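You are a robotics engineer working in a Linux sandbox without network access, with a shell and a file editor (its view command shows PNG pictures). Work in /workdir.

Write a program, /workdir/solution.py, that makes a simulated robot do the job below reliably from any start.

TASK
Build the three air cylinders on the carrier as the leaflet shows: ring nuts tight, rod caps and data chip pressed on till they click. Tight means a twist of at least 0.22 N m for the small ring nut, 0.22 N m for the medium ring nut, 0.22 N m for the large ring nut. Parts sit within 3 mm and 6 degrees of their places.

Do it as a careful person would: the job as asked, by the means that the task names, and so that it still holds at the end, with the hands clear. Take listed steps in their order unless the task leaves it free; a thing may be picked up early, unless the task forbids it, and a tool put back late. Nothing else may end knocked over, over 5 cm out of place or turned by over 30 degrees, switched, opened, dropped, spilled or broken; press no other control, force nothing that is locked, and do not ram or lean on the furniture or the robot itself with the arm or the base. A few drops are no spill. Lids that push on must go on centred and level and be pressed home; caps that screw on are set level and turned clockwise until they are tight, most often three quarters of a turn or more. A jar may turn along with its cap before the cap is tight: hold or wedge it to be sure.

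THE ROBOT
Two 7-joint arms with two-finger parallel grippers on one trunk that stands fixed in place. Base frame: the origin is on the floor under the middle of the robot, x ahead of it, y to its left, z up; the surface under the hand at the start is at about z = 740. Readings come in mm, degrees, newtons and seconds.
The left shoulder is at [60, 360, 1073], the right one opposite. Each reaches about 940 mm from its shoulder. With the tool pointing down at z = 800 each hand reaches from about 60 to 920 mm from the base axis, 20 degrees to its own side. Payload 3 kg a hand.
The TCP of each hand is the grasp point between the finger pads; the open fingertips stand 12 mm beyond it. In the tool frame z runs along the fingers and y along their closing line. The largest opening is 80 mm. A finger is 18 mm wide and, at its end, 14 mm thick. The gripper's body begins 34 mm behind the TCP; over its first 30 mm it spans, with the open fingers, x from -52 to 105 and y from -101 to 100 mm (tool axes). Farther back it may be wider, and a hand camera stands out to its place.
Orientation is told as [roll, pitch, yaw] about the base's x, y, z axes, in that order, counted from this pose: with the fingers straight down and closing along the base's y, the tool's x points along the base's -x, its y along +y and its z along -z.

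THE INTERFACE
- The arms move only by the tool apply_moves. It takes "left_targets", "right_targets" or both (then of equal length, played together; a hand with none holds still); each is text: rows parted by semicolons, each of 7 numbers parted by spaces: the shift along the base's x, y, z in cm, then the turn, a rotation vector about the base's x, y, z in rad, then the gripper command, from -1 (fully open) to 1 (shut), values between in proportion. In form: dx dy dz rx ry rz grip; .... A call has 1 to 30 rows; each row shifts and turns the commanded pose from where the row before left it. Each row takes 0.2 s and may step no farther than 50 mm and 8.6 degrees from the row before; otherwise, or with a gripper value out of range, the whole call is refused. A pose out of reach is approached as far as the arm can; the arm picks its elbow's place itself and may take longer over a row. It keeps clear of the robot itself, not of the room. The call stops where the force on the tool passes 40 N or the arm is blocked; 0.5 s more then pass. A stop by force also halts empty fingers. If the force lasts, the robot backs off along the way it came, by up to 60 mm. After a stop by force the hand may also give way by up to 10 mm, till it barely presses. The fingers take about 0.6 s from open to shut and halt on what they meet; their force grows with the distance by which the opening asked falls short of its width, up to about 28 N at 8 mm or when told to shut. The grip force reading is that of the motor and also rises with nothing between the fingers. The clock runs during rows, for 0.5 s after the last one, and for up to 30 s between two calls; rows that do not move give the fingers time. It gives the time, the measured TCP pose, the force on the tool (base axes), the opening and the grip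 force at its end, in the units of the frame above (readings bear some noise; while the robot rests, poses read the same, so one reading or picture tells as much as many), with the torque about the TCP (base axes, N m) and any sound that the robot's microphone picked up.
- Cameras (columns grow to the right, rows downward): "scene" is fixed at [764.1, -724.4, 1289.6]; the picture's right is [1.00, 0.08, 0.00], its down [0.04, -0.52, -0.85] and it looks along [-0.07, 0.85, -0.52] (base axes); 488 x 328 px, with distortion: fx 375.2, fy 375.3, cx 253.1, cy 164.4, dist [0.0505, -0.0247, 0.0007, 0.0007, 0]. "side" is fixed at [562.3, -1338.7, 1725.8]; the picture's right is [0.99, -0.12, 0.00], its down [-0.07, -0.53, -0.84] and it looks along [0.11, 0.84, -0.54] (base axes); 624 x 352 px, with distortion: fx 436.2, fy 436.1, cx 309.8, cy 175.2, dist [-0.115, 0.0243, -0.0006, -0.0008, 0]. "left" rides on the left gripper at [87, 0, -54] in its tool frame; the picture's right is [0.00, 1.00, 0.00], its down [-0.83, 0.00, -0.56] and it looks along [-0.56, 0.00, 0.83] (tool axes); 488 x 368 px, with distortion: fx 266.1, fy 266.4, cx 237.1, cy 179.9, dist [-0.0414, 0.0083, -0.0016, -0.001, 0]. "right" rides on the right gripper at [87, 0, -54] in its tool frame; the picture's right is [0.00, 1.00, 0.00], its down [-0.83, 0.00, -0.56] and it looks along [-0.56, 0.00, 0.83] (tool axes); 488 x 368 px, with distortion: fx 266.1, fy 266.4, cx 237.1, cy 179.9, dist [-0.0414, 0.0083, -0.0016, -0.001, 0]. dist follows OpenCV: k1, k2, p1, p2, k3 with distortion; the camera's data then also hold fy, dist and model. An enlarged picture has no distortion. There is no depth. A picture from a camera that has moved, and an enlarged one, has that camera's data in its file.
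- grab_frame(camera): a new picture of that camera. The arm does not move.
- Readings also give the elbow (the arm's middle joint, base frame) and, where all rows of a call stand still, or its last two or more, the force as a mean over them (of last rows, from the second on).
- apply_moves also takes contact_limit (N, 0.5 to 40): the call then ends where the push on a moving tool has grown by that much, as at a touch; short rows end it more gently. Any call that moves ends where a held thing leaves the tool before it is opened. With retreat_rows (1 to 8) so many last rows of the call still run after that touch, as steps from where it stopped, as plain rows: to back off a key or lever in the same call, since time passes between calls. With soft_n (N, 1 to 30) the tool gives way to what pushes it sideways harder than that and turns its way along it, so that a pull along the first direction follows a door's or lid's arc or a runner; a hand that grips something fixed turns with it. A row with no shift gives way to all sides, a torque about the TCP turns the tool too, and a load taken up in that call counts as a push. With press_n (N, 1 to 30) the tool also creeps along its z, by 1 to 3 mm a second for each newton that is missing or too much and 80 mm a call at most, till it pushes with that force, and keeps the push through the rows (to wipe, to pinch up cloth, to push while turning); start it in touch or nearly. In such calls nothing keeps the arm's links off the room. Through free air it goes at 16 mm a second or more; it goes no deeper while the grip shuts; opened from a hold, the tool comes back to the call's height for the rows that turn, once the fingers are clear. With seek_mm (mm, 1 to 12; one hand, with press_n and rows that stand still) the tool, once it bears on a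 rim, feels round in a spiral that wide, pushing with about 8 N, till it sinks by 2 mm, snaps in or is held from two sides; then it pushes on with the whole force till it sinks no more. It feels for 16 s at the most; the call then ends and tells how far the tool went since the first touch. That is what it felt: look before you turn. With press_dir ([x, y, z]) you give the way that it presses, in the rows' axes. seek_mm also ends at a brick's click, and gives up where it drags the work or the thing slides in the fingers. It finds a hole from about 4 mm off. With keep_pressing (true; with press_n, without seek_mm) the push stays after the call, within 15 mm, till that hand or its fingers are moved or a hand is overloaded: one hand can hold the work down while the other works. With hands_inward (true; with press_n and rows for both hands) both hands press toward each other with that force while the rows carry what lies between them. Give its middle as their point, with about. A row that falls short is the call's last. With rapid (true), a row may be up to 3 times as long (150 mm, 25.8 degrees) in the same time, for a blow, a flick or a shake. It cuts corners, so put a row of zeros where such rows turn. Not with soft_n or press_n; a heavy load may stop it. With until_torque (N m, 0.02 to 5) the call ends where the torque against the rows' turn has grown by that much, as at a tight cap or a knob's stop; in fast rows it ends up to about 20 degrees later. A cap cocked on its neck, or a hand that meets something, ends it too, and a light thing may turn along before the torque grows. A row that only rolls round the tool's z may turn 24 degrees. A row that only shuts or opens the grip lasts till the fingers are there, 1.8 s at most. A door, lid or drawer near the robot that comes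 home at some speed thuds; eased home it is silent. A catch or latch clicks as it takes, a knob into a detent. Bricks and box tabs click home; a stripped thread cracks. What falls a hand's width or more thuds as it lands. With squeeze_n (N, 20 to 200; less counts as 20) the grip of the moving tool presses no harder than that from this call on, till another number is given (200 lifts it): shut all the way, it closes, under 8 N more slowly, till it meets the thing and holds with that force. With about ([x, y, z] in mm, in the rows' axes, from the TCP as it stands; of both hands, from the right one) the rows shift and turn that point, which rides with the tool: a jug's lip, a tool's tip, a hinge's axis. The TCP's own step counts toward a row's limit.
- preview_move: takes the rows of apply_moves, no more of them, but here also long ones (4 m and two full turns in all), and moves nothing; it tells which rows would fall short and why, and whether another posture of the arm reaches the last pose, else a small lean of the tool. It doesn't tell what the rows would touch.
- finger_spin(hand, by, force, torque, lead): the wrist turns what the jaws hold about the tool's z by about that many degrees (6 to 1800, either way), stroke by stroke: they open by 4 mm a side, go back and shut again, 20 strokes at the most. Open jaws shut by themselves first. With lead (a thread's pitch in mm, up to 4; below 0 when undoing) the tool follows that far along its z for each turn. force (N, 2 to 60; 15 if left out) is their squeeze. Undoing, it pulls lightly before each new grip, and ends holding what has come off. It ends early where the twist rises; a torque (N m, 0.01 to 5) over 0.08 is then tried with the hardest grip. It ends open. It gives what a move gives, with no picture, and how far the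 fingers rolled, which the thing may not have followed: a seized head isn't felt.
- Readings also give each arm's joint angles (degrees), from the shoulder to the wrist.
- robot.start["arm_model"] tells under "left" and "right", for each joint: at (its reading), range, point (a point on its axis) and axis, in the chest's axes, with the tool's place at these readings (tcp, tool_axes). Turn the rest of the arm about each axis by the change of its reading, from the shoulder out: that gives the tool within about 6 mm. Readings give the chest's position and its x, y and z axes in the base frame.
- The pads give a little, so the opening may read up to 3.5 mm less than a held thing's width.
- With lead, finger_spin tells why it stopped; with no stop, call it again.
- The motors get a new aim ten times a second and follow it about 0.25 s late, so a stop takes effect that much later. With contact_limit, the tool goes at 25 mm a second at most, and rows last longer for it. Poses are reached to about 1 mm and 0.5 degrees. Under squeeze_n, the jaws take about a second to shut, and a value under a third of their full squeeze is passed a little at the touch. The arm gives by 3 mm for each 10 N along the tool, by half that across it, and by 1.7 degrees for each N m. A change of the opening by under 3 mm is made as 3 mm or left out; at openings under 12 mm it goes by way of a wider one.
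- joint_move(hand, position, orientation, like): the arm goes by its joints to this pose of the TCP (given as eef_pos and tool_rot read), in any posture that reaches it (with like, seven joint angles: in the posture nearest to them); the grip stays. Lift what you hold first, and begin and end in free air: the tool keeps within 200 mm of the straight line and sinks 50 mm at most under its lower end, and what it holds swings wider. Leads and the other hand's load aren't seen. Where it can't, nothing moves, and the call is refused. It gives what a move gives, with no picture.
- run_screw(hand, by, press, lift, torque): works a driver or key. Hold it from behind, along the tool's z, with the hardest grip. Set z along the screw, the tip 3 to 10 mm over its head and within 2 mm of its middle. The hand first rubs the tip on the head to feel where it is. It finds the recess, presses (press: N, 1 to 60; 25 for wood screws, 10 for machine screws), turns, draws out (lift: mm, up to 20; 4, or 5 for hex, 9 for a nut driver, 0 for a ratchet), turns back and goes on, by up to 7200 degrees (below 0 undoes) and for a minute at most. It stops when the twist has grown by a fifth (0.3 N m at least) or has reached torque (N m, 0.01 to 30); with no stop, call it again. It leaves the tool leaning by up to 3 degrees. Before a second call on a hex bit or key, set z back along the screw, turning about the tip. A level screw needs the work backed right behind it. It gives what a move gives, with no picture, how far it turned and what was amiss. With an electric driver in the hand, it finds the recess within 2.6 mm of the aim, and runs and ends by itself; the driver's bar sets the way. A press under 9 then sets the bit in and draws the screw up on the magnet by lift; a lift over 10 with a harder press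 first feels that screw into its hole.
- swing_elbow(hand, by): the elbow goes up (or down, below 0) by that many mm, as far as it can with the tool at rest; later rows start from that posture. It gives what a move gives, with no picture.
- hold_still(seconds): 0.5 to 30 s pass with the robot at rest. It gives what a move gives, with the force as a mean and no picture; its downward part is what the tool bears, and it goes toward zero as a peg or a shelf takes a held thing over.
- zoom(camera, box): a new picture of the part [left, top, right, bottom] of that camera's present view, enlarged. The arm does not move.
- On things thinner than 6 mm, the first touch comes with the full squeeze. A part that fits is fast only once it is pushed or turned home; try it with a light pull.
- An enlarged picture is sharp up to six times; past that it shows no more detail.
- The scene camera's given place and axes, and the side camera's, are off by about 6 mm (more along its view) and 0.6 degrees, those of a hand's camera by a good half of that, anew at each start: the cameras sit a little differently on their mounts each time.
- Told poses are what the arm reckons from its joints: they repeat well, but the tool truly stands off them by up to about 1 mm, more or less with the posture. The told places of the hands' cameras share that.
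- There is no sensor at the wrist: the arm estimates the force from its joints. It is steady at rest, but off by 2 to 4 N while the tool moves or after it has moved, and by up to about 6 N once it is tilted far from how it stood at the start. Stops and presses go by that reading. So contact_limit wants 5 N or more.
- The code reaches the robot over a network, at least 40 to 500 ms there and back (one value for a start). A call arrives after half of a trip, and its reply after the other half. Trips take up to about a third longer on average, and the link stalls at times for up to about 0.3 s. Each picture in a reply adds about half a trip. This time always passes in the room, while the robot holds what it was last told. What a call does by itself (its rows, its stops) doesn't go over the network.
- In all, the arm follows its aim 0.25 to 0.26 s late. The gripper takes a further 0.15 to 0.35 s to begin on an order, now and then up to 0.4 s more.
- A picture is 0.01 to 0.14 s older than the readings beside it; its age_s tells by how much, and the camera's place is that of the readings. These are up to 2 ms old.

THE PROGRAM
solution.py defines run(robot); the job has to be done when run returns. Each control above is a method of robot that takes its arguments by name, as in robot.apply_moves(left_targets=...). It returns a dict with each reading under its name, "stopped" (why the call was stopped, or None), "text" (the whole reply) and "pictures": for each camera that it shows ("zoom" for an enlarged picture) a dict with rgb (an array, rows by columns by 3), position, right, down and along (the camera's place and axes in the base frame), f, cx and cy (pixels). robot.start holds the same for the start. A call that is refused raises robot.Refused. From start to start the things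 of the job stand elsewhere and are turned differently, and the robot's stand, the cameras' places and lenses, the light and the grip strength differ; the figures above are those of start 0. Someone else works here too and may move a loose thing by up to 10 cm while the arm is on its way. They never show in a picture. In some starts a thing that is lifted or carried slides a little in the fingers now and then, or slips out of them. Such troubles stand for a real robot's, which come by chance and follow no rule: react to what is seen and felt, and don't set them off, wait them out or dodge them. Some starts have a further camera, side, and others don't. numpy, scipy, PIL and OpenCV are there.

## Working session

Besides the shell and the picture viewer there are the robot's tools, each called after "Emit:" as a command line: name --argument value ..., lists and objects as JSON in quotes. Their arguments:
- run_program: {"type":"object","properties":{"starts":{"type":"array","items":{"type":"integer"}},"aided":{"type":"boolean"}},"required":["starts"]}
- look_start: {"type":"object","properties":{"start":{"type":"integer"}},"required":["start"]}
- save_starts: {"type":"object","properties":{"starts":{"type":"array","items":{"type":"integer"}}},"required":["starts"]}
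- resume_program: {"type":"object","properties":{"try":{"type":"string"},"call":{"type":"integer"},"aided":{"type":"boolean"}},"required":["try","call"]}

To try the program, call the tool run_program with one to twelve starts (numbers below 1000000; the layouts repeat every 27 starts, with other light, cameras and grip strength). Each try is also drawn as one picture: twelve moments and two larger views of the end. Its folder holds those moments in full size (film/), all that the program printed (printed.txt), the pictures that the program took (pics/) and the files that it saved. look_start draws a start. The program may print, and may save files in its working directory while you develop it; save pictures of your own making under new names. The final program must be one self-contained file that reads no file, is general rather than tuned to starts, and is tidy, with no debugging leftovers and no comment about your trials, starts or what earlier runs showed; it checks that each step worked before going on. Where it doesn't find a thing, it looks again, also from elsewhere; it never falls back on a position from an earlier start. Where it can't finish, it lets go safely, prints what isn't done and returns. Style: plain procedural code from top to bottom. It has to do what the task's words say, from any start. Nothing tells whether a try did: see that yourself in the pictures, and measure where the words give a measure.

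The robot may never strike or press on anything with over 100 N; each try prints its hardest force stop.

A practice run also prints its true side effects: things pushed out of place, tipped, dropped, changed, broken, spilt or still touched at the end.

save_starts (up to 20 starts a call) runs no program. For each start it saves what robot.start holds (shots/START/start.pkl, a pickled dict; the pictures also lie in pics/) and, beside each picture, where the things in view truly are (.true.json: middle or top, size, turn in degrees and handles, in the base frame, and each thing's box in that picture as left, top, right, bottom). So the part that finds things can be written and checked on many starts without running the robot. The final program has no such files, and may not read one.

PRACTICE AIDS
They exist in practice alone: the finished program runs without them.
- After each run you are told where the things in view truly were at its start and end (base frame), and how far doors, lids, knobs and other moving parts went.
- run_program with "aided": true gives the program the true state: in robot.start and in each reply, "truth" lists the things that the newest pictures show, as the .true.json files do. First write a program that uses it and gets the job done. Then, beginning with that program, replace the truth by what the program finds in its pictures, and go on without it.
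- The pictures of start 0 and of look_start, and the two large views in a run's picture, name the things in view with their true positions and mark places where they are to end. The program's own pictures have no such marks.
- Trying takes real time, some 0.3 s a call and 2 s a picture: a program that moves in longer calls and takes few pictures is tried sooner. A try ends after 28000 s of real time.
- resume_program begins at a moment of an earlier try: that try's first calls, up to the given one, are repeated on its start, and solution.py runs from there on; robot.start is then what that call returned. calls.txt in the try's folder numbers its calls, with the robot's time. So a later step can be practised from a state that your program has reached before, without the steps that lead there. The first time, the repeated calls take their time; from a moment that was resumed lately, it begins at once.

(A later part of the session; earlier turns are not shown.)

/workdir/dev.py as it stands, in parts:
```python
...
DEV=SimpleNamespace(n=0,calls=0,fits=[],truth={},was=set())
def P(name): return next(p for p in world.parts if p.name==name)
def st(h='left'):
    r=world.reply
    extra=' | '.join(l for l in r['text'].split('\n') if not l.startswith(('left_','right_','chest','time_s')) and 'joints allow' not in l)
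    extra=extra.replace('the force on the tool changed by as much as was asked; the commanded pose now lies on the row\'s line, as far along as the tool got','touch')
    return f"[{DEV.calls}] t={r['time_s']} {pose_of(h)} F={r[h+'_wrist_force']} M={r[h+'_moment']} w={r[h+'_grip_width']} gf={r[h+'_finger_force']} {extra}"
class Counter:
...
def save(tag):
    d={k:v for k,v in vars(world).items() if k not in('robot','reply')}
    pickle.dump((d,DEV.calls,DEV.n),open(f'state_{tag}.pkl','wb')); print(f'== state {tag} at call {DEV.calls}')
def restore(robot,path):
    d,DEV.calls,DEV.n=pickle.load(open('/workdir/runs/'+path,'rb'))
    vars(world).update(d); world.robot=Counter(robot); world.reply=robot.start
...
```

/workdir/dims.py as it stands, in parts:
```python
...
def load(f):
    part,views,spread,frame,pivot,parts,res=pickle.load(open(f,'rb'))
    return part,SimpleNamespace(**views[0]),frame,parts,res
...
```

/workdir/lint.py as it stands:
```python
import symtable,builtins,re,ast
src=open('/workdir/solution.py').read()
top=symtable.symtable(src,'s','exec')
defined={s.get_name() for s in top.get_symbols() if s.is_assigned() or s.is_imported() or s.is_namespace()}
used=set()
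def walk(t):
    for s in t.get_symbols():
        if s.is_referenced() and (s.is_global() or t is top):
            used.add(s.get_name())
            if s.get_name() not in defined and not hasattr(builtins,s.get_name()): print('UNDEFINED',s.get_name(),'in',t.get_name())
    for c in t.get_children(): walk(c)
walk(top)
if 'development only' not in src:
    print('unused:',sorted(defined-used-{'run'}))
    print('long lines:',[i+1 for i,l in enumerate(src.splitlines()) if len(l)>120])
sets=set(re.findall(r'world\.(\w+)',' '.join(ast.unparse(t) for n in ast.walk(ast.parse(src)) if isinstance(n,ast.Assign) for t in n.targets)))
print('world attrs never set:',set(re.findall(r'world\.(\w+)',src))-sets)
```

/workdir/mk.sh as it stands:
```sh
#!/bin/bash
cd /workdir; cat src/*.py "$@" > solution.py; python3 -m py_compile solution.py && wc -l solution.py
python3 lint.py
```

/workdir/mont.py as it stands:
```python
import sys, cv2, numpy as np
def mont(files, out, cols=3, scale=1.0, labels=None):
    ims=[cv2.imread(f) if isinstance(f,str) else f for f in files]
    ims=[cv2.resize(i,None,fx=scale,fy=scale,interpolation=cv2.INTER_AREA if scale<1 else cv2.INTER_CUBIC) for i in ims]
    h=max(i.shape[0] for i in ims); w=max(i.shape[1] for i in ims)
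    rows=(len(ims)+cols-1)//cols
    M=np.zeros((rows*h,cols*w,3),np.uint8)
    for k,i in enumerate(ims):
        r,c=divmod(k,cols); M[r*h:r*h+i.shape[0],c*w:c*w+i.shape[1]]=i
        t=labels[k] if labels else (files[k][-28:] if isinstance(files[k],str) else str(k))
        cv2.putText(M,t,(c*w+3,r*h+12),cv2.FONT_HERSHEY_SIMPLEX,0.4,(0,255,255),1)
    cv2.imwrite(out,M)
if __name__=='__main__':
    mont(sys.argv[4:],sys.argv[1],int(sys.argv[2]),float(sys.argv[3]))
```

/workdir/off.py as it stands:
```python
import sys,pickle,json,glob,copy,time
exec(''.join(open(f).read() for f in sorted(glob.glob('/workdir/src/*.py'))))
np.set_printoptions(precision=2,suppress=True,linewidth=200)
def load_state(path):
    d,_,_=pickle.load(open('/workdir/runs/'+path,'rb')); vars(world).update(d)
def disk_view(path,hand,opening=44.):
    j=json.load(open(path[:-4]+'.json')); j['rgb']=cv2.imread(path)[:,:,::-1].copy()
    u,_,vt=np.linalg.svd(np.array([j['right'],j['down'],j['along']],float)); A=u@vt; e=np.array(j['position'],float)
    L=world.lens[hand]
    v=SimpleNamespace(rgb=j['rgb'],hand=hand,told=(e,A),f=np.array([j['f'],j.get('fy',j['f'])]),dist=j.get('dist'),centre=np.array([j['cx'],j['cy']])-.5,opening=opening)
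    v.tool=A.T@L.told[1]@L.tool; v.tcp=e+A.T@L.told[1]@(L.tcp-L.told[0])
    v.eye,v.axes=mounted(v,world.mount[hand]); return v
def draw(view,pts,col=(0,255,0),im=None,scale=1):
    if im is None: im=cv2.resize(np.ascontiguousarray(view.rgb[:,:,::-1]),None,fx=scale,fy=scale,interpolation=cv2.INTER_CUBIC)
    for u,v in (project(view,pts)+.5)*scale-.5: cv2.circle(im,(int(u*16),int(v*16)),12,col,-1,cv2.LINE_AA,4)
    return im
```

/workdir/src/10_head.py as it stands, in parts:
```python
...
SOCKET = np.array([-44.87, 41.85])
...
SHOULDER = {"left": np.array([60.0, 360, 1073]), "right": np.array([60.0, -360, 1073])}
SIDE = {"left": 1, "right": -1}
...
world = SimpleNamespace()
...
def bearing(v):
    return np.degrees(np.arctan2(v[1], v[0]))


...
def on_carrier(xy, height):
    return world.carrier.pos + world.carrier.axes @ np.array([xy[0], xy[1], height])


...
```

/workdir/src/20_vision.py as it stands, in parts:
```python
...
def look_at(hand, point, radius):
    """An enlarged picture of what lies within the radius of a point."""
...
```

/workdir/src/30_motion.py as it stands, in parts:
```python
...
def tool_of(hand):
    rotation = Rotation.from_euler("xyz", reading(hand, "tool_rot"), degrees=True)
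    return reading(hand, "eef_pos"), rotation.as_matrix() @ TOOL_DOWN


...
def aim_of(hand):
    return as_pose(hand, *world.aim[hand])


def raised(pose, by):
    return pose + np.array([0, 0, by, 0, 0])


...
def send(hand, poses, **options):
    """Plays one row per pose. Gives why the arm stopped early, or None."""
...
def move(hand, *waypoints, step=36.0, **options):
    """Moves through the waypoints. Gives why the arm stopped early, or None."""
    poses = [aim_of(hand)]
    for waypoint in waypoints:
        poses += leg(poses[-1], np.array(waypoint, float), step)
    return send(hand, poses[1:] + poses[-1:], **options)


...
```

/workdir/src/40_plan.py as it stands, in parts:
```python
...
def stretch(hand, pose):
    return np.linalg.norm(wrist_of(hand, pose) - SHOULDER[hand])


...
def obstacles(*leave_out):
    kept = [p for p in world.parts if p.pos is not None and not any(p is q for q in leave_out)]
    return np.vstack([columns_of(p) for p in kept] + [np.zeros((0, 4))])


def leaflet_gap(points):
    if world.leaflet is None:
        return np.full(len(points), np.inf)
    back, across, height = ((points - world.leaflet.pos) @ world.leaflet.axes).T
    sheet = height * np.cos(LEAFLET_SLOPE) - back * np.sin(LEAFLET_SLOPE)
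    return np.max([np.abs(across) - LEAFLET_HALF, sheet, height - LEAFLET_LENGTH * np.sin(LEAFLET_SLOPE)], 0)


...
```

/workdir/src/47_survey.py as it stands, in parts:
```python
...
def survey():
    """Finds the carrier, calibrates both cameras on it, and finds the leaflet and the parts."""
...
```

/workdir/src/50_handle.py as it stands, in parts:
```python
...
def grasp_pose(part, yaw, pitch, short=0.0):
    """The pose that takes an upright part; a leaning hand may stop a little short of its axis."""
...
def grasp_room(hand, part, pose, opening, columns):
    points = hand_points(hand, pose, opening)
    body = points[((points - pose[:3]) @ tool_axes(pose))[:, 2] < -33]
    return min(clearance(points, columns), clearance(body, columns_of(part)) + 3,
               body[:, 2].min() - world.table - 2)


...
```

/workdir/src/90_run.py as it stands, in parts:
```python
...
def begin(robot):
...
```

```bash
cd /workdir; grep -h "slipped\|!!! LOST\|^   T\|FOUND\|left the tool" runs/018_start{5,12,14}/log.txt | cut -c1-200; echo; grep -h "^LOW" runs/018_start*/log.txt | wc -l; for k in "ring nut" "guide bush" "rod cap" "data chip"; do echo "== $k"; for s in 0 1 5 6 7 8 9 10 12 13 14; do grep -A3 "^LINED.*$k" runs/018_start$s/log.txt | grep "^LOW" | awk -v s=$s '{gsub(/[\[\]]/," "); printf "%s:(%s %s %s) ", s,$3,$4,$5}'; echo; done; done; sed -n '66,80p' runs/018_start6/calls.txt
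```

```text
!!! LOST medium barrel [615.44  45.59 741.16] [96] t=139.9 [615.5  45.1 830.8 -59.4  -0.1] F=[0.2, 0.6, 0.8] M=[-0.01, -0.03, -0.05] w=56.3 gf=0.0  [96] t=139.9 [ 471.8 -500.1 1020.6    0.1    0.1] F=
   T {'name': 'medium barrel', 'centre': [614.0, 128.0, 771.0], 'size': [42.0, 42.0, 62.0], 'yaw': -136.0, 'tilt': 0, 'foot_top_z': [740.0, 802.0]}
FOUND [614.32 126.49 741.16]
!  [171] stopped in row 5 (left hand): the held thing left the tool; the commanded pose is now the measured one []
the large piston slipped out of the fingers; looking for it
!!! LOST large piston [696.9  378.34 872.64] [171] t=247.8 [696.1 377.3 962.4   1.5   0.2] F=[1.6, 0.4, 1.4] M=[0.07, 0.17, -0.05] w=0.0 gf=28.5 stopped in row 5 (left hand): the held thing left the t
   T {'name': 'large piston', 'centre': [697.0, 372.0, 788.0], 'size': [39.0, 39.0, 96.0], 'yaw': -121.0, 'tilt': 0, 'foot_top_z': [740.0, 836.0]}
FOUND [698.01 371.14 741.16]
!  [268] stopped in row 6 (left hand): the held thing left the tool; the commanded pose is now the measured one []
the large guide bush slipped out of the fingers; looking for it
!!! LOST large guide bush [784.7  467.18 763.35] [268] t=509.1 [783.1 466.9 788.5   7.4  12. ] F=[0.5, 0.2, -0.7] M=[0.09, 0.12, 0.09] w=0.0 gf=19.8 stopped in row 6 (left hand): the held thing left t
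   T {'name': 'large guide bush', 'centre': [796.0, 464.0, 751.0], 'size': [47.0, 47.0, 22.0], 'yaw': -124.0, 'tilt': 0, 'foot_top_z': [740.0, 762.0]}
FOUND [797.58 464.18 740.19]
!  [120] stopped in row 6 (left hand): the held thing left the tool; the commanded pose is now the measured one []
the small piston slipped out of the fingers; looking for it
!!! LOST small piston [617.51 -85.42 844.68] [120] t=167.4 [618.1 -85.6 933.4 -38.4  -0.1] F=[2.1, 1.3, 0.1] M=[-0.01, 0.2, -0.09] w=0.0 gf=27.2 stopped in row 6 (left hand): the held thing left the t
   T {'name': 'small piston', 'centre': [682.0, -60.0, 749.0], 'size': [24.0, 24.0, 96.0], 'yaw': -66.0, 'tilt': 95, 'foot_top_z': [731.0, 767.0]}
FOUND [663.68 326.42 740.06]

185
== ring nut
0:(0.65 0.02 69.14) 0:(-0.19 -0.25 69.19) 0:(0.26 0. 69.12) 
1:(0.15 0.14 68.95) 1:(0.54 0.1 69.03) 1:(0.55 0.05 68.58) 
5:(0.6 -0.24 69.44) 5:(0.05 -0.24 69.53) 5:(-0.63 0.14 69.44) 

7:(-0.15 -0.04 69.32) 7:(0.12 -0.31 69.4) 7:(-0.15 -0.28 69.11) 
8:(0.85 -0.28 69.43) 8:(-0.02 0.29 69.38) 8:(-0.26 -0.41 69.22) 
9:(-0. -0.09 69.54) 9:(-0.02 -0.16 69.68) 9:(0.14 0.35 69.37) 
10:(-0.09 0.05 69.37) 10:(-0.06 0.18 69.18) 10:(1.46 0.39 74.55) 10:(1.12 -0.06 75.14) 10:(1.04 -1.1 79.09) 
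12:(0.55 0.44 69.69) 12:(0.29 -0.41 69.65) 12:(0.16 -0.09 69.52) 
13:(-0.19 0.24 69.94) 13:(-0.47 -0.38 70.03) 13:(-0.35 -0.06 69.9) 

== guide bush
0:(0.54 0.37 67.28) 0:(0.11 0.15 67.62) 0:(0.27 0.3 67.76) 
1:(0.9 0.17 68.15) 1:(0.45 0.19 67.7) 1:(0.76 -0.63 70.98) 1:(0.51 0.07 67.33) 
5:(0.6 0.04 67.73) 5:(-0.21 0.15 67.76) 5:(-0.23 0.22 67.73) 

7:(-0.08 -0.1 67.51) 7:(-0.01 -0.54 67.58) 7:(0.63 0.13 67.56) 
8:(-0.47 -0.02 67.86) 8:(-0.16 -0.3 67.74) 8:(0.3 -0.35 67.76) 
9:(-0.02 0.41 67.95) 9:(-0.04 0.24 68.24) 9:(-0.26 -0.46 68.03) 
10:(0.45 0.14 67.52) 10:(-0.07 -0.09 67.76) 10:(-0.07 0.16 67.43) 
12:(0.46 -0.21 67.51) 12:(0.45 0.05 67.7) 12:(-0.05 -0.04 67.73) 
13:(-0.32 0.09 68.27) 13:(0.69 -0.06 68.29) 13:(-0.19 -0.06 68.13) 

== rod cap
0:(0.25 -0.2 109.23) 0:(0.66 -0.34 109.41) 0:(0.5 -0.03 109.53) 
1:(0.73 -0.8 109.22) 1:(0.07 -0.08 108.09) 1:(0.61 0.31 109.27) 
5:(0.8 -0.21 109.24) 5:(0.56 0.38 109.92) 5:(0.24 0.26 109.53) 

7:(-0.16 0.08 109.29) 7:(0.49 -0.08 109.36) 
8:(0.25 -0.02 109.66) 8:(0.27 -0.35 109.7) 8:(-0.09 -0.18 109.64) 
9:(0.56 -0.5 109.92) 9:(0.29 -0.34 109.82) 9:(0.31 0.02 109.78) 

12:(0.79 0.1 109.61) 12:(0.34 -0.25 109.95) 12:(0.51 -0.13 109.65) 
13:(0.39 0.33 109.88) 13:(0.1 -0.15 110.2) 13:(0.47 0.01 110.12) 

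== data chip
0:(0.38 0.05 12.82) 
1:(0.45 -0.52 12.37) 
5:(0.43 0.2 12.86) 
6:(0.83 -0.15 12.87) 
7:(0.37 0.1 12.77) 
8:(0.2 -0.34 13.06) 
9:(0.61 -0.22 13.23) 
10:(-0.02 -0.08 12.44) 
12:(0.27 -0.54 15.73) 
13:(0.1 0.21 13.4) 
14:(0.33 -0.38 13.2) 
66 89.7 s zoom
67 91.5 s apply_moves
68 93.7 s apply_moves
69 96.0 s apply_moves
70 98.3 s apply_moves
71 100.6 s apply_moves
72 104.2 s apply_moves
73 104.3 s zoom
74 107.2 s apply_moves
75 108.4 s apply_moves
76 110.3 s apply_moves
77 115.4 s apply_moves
```

```bash
cd /workdir; cat > reach1.py <<'E'
exec(open('/workdir/off.py').read())
for f,name in (('018_start11/state_survey.pkl','data chip'),('018_start7/state_medium_rod_cap.pkl','large rod cap')):
    load_state(f); part=next(p for p in world.parts if p.name==name)
    print(name,part.pos,'leaflet',world.leaflet.pos,bearing(world.leaflet.axes[:,0]),'gap',leaflet_gap(part.pos[None]),[round(np.linalg.norm((part.pos-SHOULDER[h])[:2])) for h in SIDE])
    for p in world.parts:
        if p is not part and np.linalg.norm((p.pos-part.pos)[:2])<170: print('   ',p.name,(p.pos-part.pos)[:2])
    for hand in SIDE:
        ahead=bearing(part.pos-SHOULDER[hand])
        for pitch in (0,22,32,-22,-32,-42,-52):
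            o=[]
            for wound in np.arange(-190,100,10):
                pose=grasp_pose(part,ahead+SIDE[hand]*wound,pitch,5. if pitch else 0)
                if stretch(hand,pose)<730: o.append((wound,round(stretch(hand,pose)),round(grasp_room(hand,part,pose,part.width+9,obstacles(part)))))
            if o: print(hand,pitch,[tuple(int(v) for v in x) for x in sorted(o,key=lambda x:-x[2])[:4]])
E
python3 reach1.py; grep -h -A4 "^LINED data chip" runs/018_start{0,1,5,7,8,10,12}/log.txt | grep -v "fit\|^--" | cut -c1-150; python3 mont.py tmp/m.jpg 3 1 runs/018_start6/fits/00{5,6,7}.jpg runs/018_start11/film/*0.png  2>&1 | tail -1; ls runs/018_start11/film runs/018_start11/pics | head -40 | tr '\n' ' '
```

```text
data chip [711.49 317.02 740.12] leaflet [979.78  82.03 740.12] -4.564374348818856 gap [248.8] [653, 940]
    small barrel [61.49 25.96]
    medium piston [-59.12  -0.49]
    large piston [-5.46 70.62]
    small guide bush [-77.01  60.29]
    medium guide bush [-13.63 142.83]
left 0 [(-130, 575, 2), (50, 575, 1), (-30, 575, 0), (-140, 575, -2)]
left 22 [(-180, 661, -4), (-30, 520, -4), (20, 516, -4), (50, 535, -4)]
left 32 [(10, 499, -4), (70, 554, -4), (80, 571, -4), (-50, 525, -5)]
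left -22 [(-80, 596, -1), (-130, 535, -4), (-110, 557, -4), (-100, 569, -4)]
left -32 [(-80, 609, 7), (-70, 627, 0), (-90, 590, -2), (-170, 499, -4)]
left -42 [(-90, 600, 3), (-80, 624, 3), (-180, 494, -3), (-110, 555, -4)]
left -52 [(-110, 559, -4), (-190, 497, -5), (-170, 497, -5), (-160, 494, -5)]
large rod cap [930.75 523.34 740.17] leaflet [882.38 237.04 740.17] 1.3076261739543962 gap [66.12] [886, 1240]
left 32 [(-30, 730, 0), (-20, 724, -6), (-10, 720, -16), (0, 719, -31)]
left -32 [(-190, 720, -16), (-180, 719, -31), (-170, 720, -40), (-160, 724, -45)]
left -42 [(-190, 711, -11), (-180, 710, -25), (-170, 711, -38), (-160, 713, -46)]
left -52 [(-190, 709, -6), (-180, 710, -21), (-170, 709, -36), (-160, 709, -47)]
LINED data chip [-0.12  0.15 22.82] [ 0.16 -0.03 20.99] [62] t=97.8 [720.9 202.2 783.8   0.1   0. ] F=[-1.9, -1.4, -1.1] M=[0.04, -0.09, 0.11] w=16.8 
LOW 1.8 [ 0.38  0.05 12.82] [63] t=100.2 [721.4 202.1 773.8   0.1   0. ] F=[0.0, 0.4, 3.4] M=[-0.1, 0.04, -0.01] w=16.8 gf=28.1 
!  [65] None ['heard: snap']
PRESSED [ 1.29  0.25 10.32] [65] t=105.1 [722.2 202.3 771.3   0.2   0.3] F=[-8.5, 2.3, 20.9] M=[0.08, 0.03, 0.14] w=16.8 gf=28.3 heard: snap
LINED data chip [-0.09 -0.72 20.77] [ 0.8  -0.23 21.35] [59] t=85.4 [721.6 201.5 782.7   0.2   0. ] F=[1.2, -2.4, 1.9] M=[0.24, 0.18, -0.04] w=16.8 gf
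LOW 1.4 [ 0.45 -0.52 12.37] [60] t=87.6 [722.1 201.7 774.3   0.2   0.1] F=[-0.6, -2.8, 5.0] M=[0.27, 0.13, -0.04] w=16.8 gf=27.7 
!  [62] None ['heard: snap']
PRESSED [ 0.85 -0.12 11.07] [62] t=92.2 [722.5 202.1 773.    0.2   0.1] F=[-7.6, 1.1, 21.2] M=[0.28, 0.28, -0.12] w=16.8 gf=27.5 heard: snap
LINED data chip [-0.31  0.2  19.46] [-0.03 -0.18 21.38] [58] t=72.5 [721.1 201.  782.    0.1  -0.1] F=[1.4, -1.1, 0.7] M=[0.17, 0.13, 0.31] w=16.4 gf=
LOW 1.9 [ 0.43  0.2  12.86] [59] t=74.5 [721.8 201.  775.4   0.1  -0. ] F=[0.1, -1.5, 1.8] M=[0.03, -0.03, 0.26] w=16.4 gf=41.0 
!  [61] None ['heard: snap']
PRESSED [0.71 0.2  9.96] [61] t=78.9 [722.  201.  772.5   0.1   0.2] F=[-7.1, 1.0, 18.8] M=[0.1, 0.2, 0.21] w=16.4 gf=40.3 heard: snap
LINED data chip [ 0.37 -0.2  21.67] [ 0.1  -0.13 20.35] [62] t=104.5 [721.4 202.3 782.2   0.    0.1] F=[1.0, 0.0, 1.6] M=[0.15, 0.06, 0.1] w=16.7 gf=4
LOW 1.8 [ 0.37  0.1  12.77] [63] t=107.0 [721.4 202.6 773.3   0.    0.1] F=[0.1, 0.1, 5.9] M=[0.06, 0.18, 0.06] w=16.7 gf=42.6 
!  [65] None ['heard: snap']
PRESSED [ 0.21  0.1  11.67] [65] t=112.0 [721.2 202.6 772.2   0.    0.2] F=[-8.5, 2.6, 21.7] M=[0.13, 0.31, -0.04] w=16.7 gf=42.2 heard: snap
LINED data chip [-0.1  -0.24 21.46] [-0.73 -0.17 21.38] [60] t=87.3 [720.4 202.  782.9   0.3   0. ] F=[-1.1, 0.5, 0.7] M=[-0.01, -0.12, -0.01] w=16.5 
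LOW 2.1 [ 0.2  -0.34 13.06] [61] t=89.7 [720.7 201.9 774.5   0.3   0. ] F=[-2.4, 1.6, 6.5] M=[-0.07, 0.12, -0.02] w=16.5 gf=44.9 
!  [63] None ['heard: snap']
PRESSED [ 0.34 -0.13 11.87] [63] t=94.3 [720.8 202.1 773.3   0.3   0.1] F=[-10.6, 3.6, 22.5] M=[-0.01, 0.16, 0.05] w=16.5 gf=44.9 heard: snap
LINED data chip [-0.02 -0.38 21.14] [-0.7  -0.05 20.73] [63] t=95.9 [720.4 201.5 782.   -0.2   0.2] F=[1.4, 0.8, -0.2] M=[-0.02, 0.27, -0.03] w=16.5 g
!  [64] stopped in row 6 (left hand): the force on the tool changed by as much as was asked; the commanded pose now li []
LOW 1.4 [-0.02 -0.08 12.44] [64] t=98.0 [720.4 201.8 773.3  -0.2   0.2] F=[1.4, -0.5, 0.6] M=[0.03, 0.21, 0.03] w=16.5 gf=29.9 stopped in row 6 (left 
!  [65] None ['heard: snap']
PRESSED [0.88 0.02 9.84] [65] t=100.4 [721.3 201.9 770.7  -0.2   0.2] F=[-3.0, 0.7, 12.3] M=[0.18, 0.16, 0.02] w=16.7 gf=29.4 heard: snap
LINED data chip [ 0.17 -0.44 23.33] [-0.67 -0.02 20.97] [61] t=102.4 [720.8 201.2 784.5  -0.1  -0.1] F=[0.2, -0.8, 0.3] M=[0.21, 0.05, 0.08] w=16.8 gf
!  [62] stopped in row 8 (left hand): the force on the tool changed by as much as was asked; the commanded pose now li []
LOW 4.7 [ 0.27 -0.54 15.73] [62] t=105.0 [720.9 201.1 776.9  -0.1  -0.1] F=[-0.4, -1.2, 0.0] M=[0.35, -0.09, 0.11] w=16.8 gf=29.5 stopped in row 8 (le
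!  [63] None ['heard: snap']
PRESSED [ 0.3  -0.04 11.53] [63] t=107.5 [720.9 201.6 772.7  -0.1   0. ] F=[-4.6, 0.9, 9.0] M=[0.23, -0.03, 0.05] w=16.8 gf=28.6 heard: snap

runs/018_start11/film: 00_0s.png 01_14s.png 02_20s.png 03_31s.png 04_43s.png 05_57s.png 06_62s.png 07_73s.png 08_84s.png 09_96s.png 10_105s.png 11_116s.png  runs/018_start11/pics: 000_left.json 000_left.png 000_right.json 000_right.png 000_scene.json 000_scene.png 000_side.json 000_side.png 001_left.json 001_left.png 005_zoom.json 005_zoom.png 006_zoom.json 006_zoom.png 009_zoom.json 009_zoom.png 012_zoom.json 012_zoom.png 016_zoom.json 016_zoom.png 017_zoom.json 017_zoom.png 019_zoom.json 019_zoom.png 021_zoom.json 
```

```bash
cd /workdir; python3 - <<'E'
import pickle
s=pickle.load(open('shots/0/start.pkl','rb'))
for h in ('left','right'):
    m=s['arm_model'][h]; print(h,[j['range'] for j in (m['joints'] if 'joints' in m else m) if isinstance(j,dict)])
E
cat > x9.py <<'E'
def run(robot):
    restore(robot,'018_start6/state_lost52.pkl'); world.aim['left']=tool_of('left'); world.opening['left']=0.
    print(st())
    for f in (15,22,30,30):
        send('left',[aim_of('left')]*8,press_n=f); print(f,st())
        look_at('left',on_carrier(SOCKET,18),22)
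    send('left',[aim_of('left')]*16,press_n=30); print(st())
    for k in range(5):
        move('left',raised(aim_of('left'),1.5)); print('pull',st())
E
./mk.sh dev.py x9.py
```

```text
left []
right []
1449 solution.py
world attrs never set: set()
```

Emit:
resume_program --try "018_start6" --call 68 --aided true

```text
start 6: the program ran to its end; ended at 113 s after 14 calls; force stops 0; side effects: cyl carrier is still touched; cyl chip is still touched; picture: runs/019_start6/film.png
truly, at the start (base frame, mm): small barrel middle [814.0, 356.0, 771.0], turned -118.0 degrees; small piston middle [551.0, -28.0, 788.0], turned -89.0 degrees; small spring middle [688.0, 504.0, 757.0], turned -62.0 degrees; small guide bush middle [698.0, 438.0, 751.0], turned -115.0 degrees; medium barrel middle [821.0, -37.0, 771.0], turned -76.0 degrees; medium piston middle [651.0, 302.0, 788.0], turned -116.0 degrees; medium spring middle [780.0, -186.0, 757.0], turned -104.0 degrees; medium guide bush middle [654.0, 365.0, 751.0], turned -70.0 degrees; large barrel middle [726.0, -72.0, 771.0], turned -51.0 degrees; large piston middle [739.0, 366.0, 788.0], turned -79.0 degrees; large spring middle [602.0, -161.0, 757.0], turned -90.0 degrees; large guide bush middle [797.0, 473.0, 751.0], turned -70.0 degrees; small ring nut middle [861.0, -104.0, 748.0], turned -79.0 degrees; small rod cap middle [555.0, -160.0, 748.0], turned -82.0 degrees; medium ring nut middle [621.0, 481.0, 748.0], turned -51.0 degrees; medium rod cap middle [894.0, -219.0, 748.0], turned -58.0 degrees
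truly, at the end (base frame, mm): small barrel middle [814.0, 356.0, 771.0], turned -118.0 degrees; small piston middle [551.0, -28.0, 788.0], turned -89.0 degrees; small spring middle [688.0, 504.0, 757.0], turned -62.0 degrees; small guide bush middle [698.0, 438.0, 751.0], turned -115.0 degrees; medium barrel middle [821.0, -37.0, 771.0], turned -76.0 degrees; medium piston middle [651.0, 302.0, 788.0], turned -116.0 degrees; medium spring middle [780.0, -186.0, 757.0], turned -104.0 degrees; medium guide bush middle [654.0, 365.0, 751.0], turned -70.0 degrees; large barrel middle [726.0, -72.0, 771.0], turned -51.0 degrees; large piston middle [739.0, 366.0, 788.0], turned -79.0 degrees; large spring middle [602.0, -161.0, 757.0], turned -90.0 degrees; large guide bush middle [797.0, 473.0, 751.0], turned -70.0 degrees; small ring nut middle [861.0, -104.0, 748.0], turned -79.0 degrees; small rod cap middle [555.0, -160.0, 748.0], turned -82.0 degrees; medium ring nut middle [621.0, 481.0, 748.0], turned -51.0 degrees; medium rod cap middle [894.0, -219.0, 748.0], turned -58.0 degrees
[52] t=93.7 [721.2 202.  773.7   0.9   0. ] F=[-3.2, 3.5, 2.7] M=[-0.06, -0.23, 0.06] w=16.6 gf=41.9 
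15 [53] t=96.0 [722.1 202.1 770.6   1.    0.2] F=[-6.8, 4.9, 15.3] M=[-0.15, -0.18, 0.0] w=16.6 gf=42.3 
22 [55] t=98.5 [722.4 202.1 770.6   1.1   0.1] F=[-9.1, 5.1, 21.3] M=[0.09, -0.03, 0.04] w=16.6 gf=41.9 
30 [57] t=101.0 [722.4 202.  770.6   1.1   0.2] F=[-13.0, 6.3, 29.2] M=[-0.05, 0.06, 0.01] w=16.6 gf=42.0 
30 [59] t=103.6 [722.5 202.  770.6   1.1   0.2] F=[-13.0, 6.2, 29.2] M=[-0.04, 0.07, 0.02] w=16.6 gf=41.9 
[61] t=107.7 [722.5 202.  770.6   1.1   0.2] F=[-13.9, 6.6, 31.2] M=[-0.05, 0.09, 0.0] w=16.6 gf=42.0 
pull [62] t=108.8 [722.5 202.1 770.6   1.1   0.2] F=[-11.6, 5.6, 27.2] M=[-0.05, 0.06, 0.04] w=16.6 gf=41.7 
pull [63] t=109.8 [722.6 202.  770.6   1.1   0.2] F=[-11.2, 5.7, 25.6] M=[-0.04, 0.06, 0.04] w=16.6 gf=41.8 
pull [64] t=110.9 [722.6 202.  770.6   1.1   0.2] F=[-9.2, 5.1, 21.9] M=[-0.06, 0.0, 0.01] w=16.6 gf=42.4 
pull [65] t=112.0 [722.6 202.  770.6   1.1   0.2] F=[-8.2, 4.9, 19.7] M=[-0.05, -0.01, 0.01] w=16.6 gf=42.0 
pull [66] t=113.1 [722.6 202.  770.6   1.1   0.2] F=[-6.6, 4.4, 15.9] M=[-0.06, -0.06, 0.02] w=16.6 gf=41.4
```

```bash
cd /workdir; python3 - <<'E'
import pickle
s=pickle.load(open('shots/0/start.pkl','rb'))
print(str(s['arm_model']['left'])[:1500]); print([ (k,str(v)[:300]) for k,v in s['arm_model']['right'].items() if k=='range'])
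E
cat > x9.py <<'E'
def run(robot):
    begin(Counter(robot)); DEV.verbose=False
    survey(); save('survey')
    e=[np.linalg.norm(P(t['name']).pos[:2]-t['centre'][:2]) for t in robot.start.get('truth',[])]
    print(world.reply['time_s'],world.carrier.pos,'err',np.round([np.median(e),max(e)],1))
E
./mk.sh dev.py x9.py
```

```text
{'at': [5.57, 4.9, -0.71, 116.9, 0.06, 58.2, 4.84], 'range': [[-164.0, 164.0], [-99.0, 99.0], [-164.0, 164.0], [6.0, 174.0], [-164.0, 164.0], [-33.0, 179.0], [-209.0, 119.0]], 'point': [[60.0, 360.0, 0.0], [60.0, 360.0, 0.0], [86.9, 357.4, 314.8], [168.8, 350.4, 307.8], [537.3, 319.2, 175.6], [537.3, 319.2, 175.6], [625.0, 311.8, 68.6]], 'axis': [[0.0, 0.0, -1.0], [0.0971, 0.9953, 0.0], [-0.0851, 0.0083, -0.9963], [0.0848, 0.9964, 0.0011], [-0.8469, 0.0716, 0.527], [0.0843, 0.9964, 0.0002], [-0.0001, -0.0002, 1.0]], 'slides': [False, False, False, False, False, False, False], 'tcp': [625.0, 311.8, -31.4], 'tool_axes': [[-1.0, -0.0001, -0.0001], [-0.0001, 1.0, 0.0002], [0.0001, 0.0002, -1.0]]}
[('range', '[[-164.0, 164.0], [-99.0, 99.0], [-164.0, 164.0], [6.0, 174.0], [-164.0, 164.0], [-33.0, 179.0], [-209.0, 119.0]]')]
1445 solution.py
world attrs never set: set()
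```

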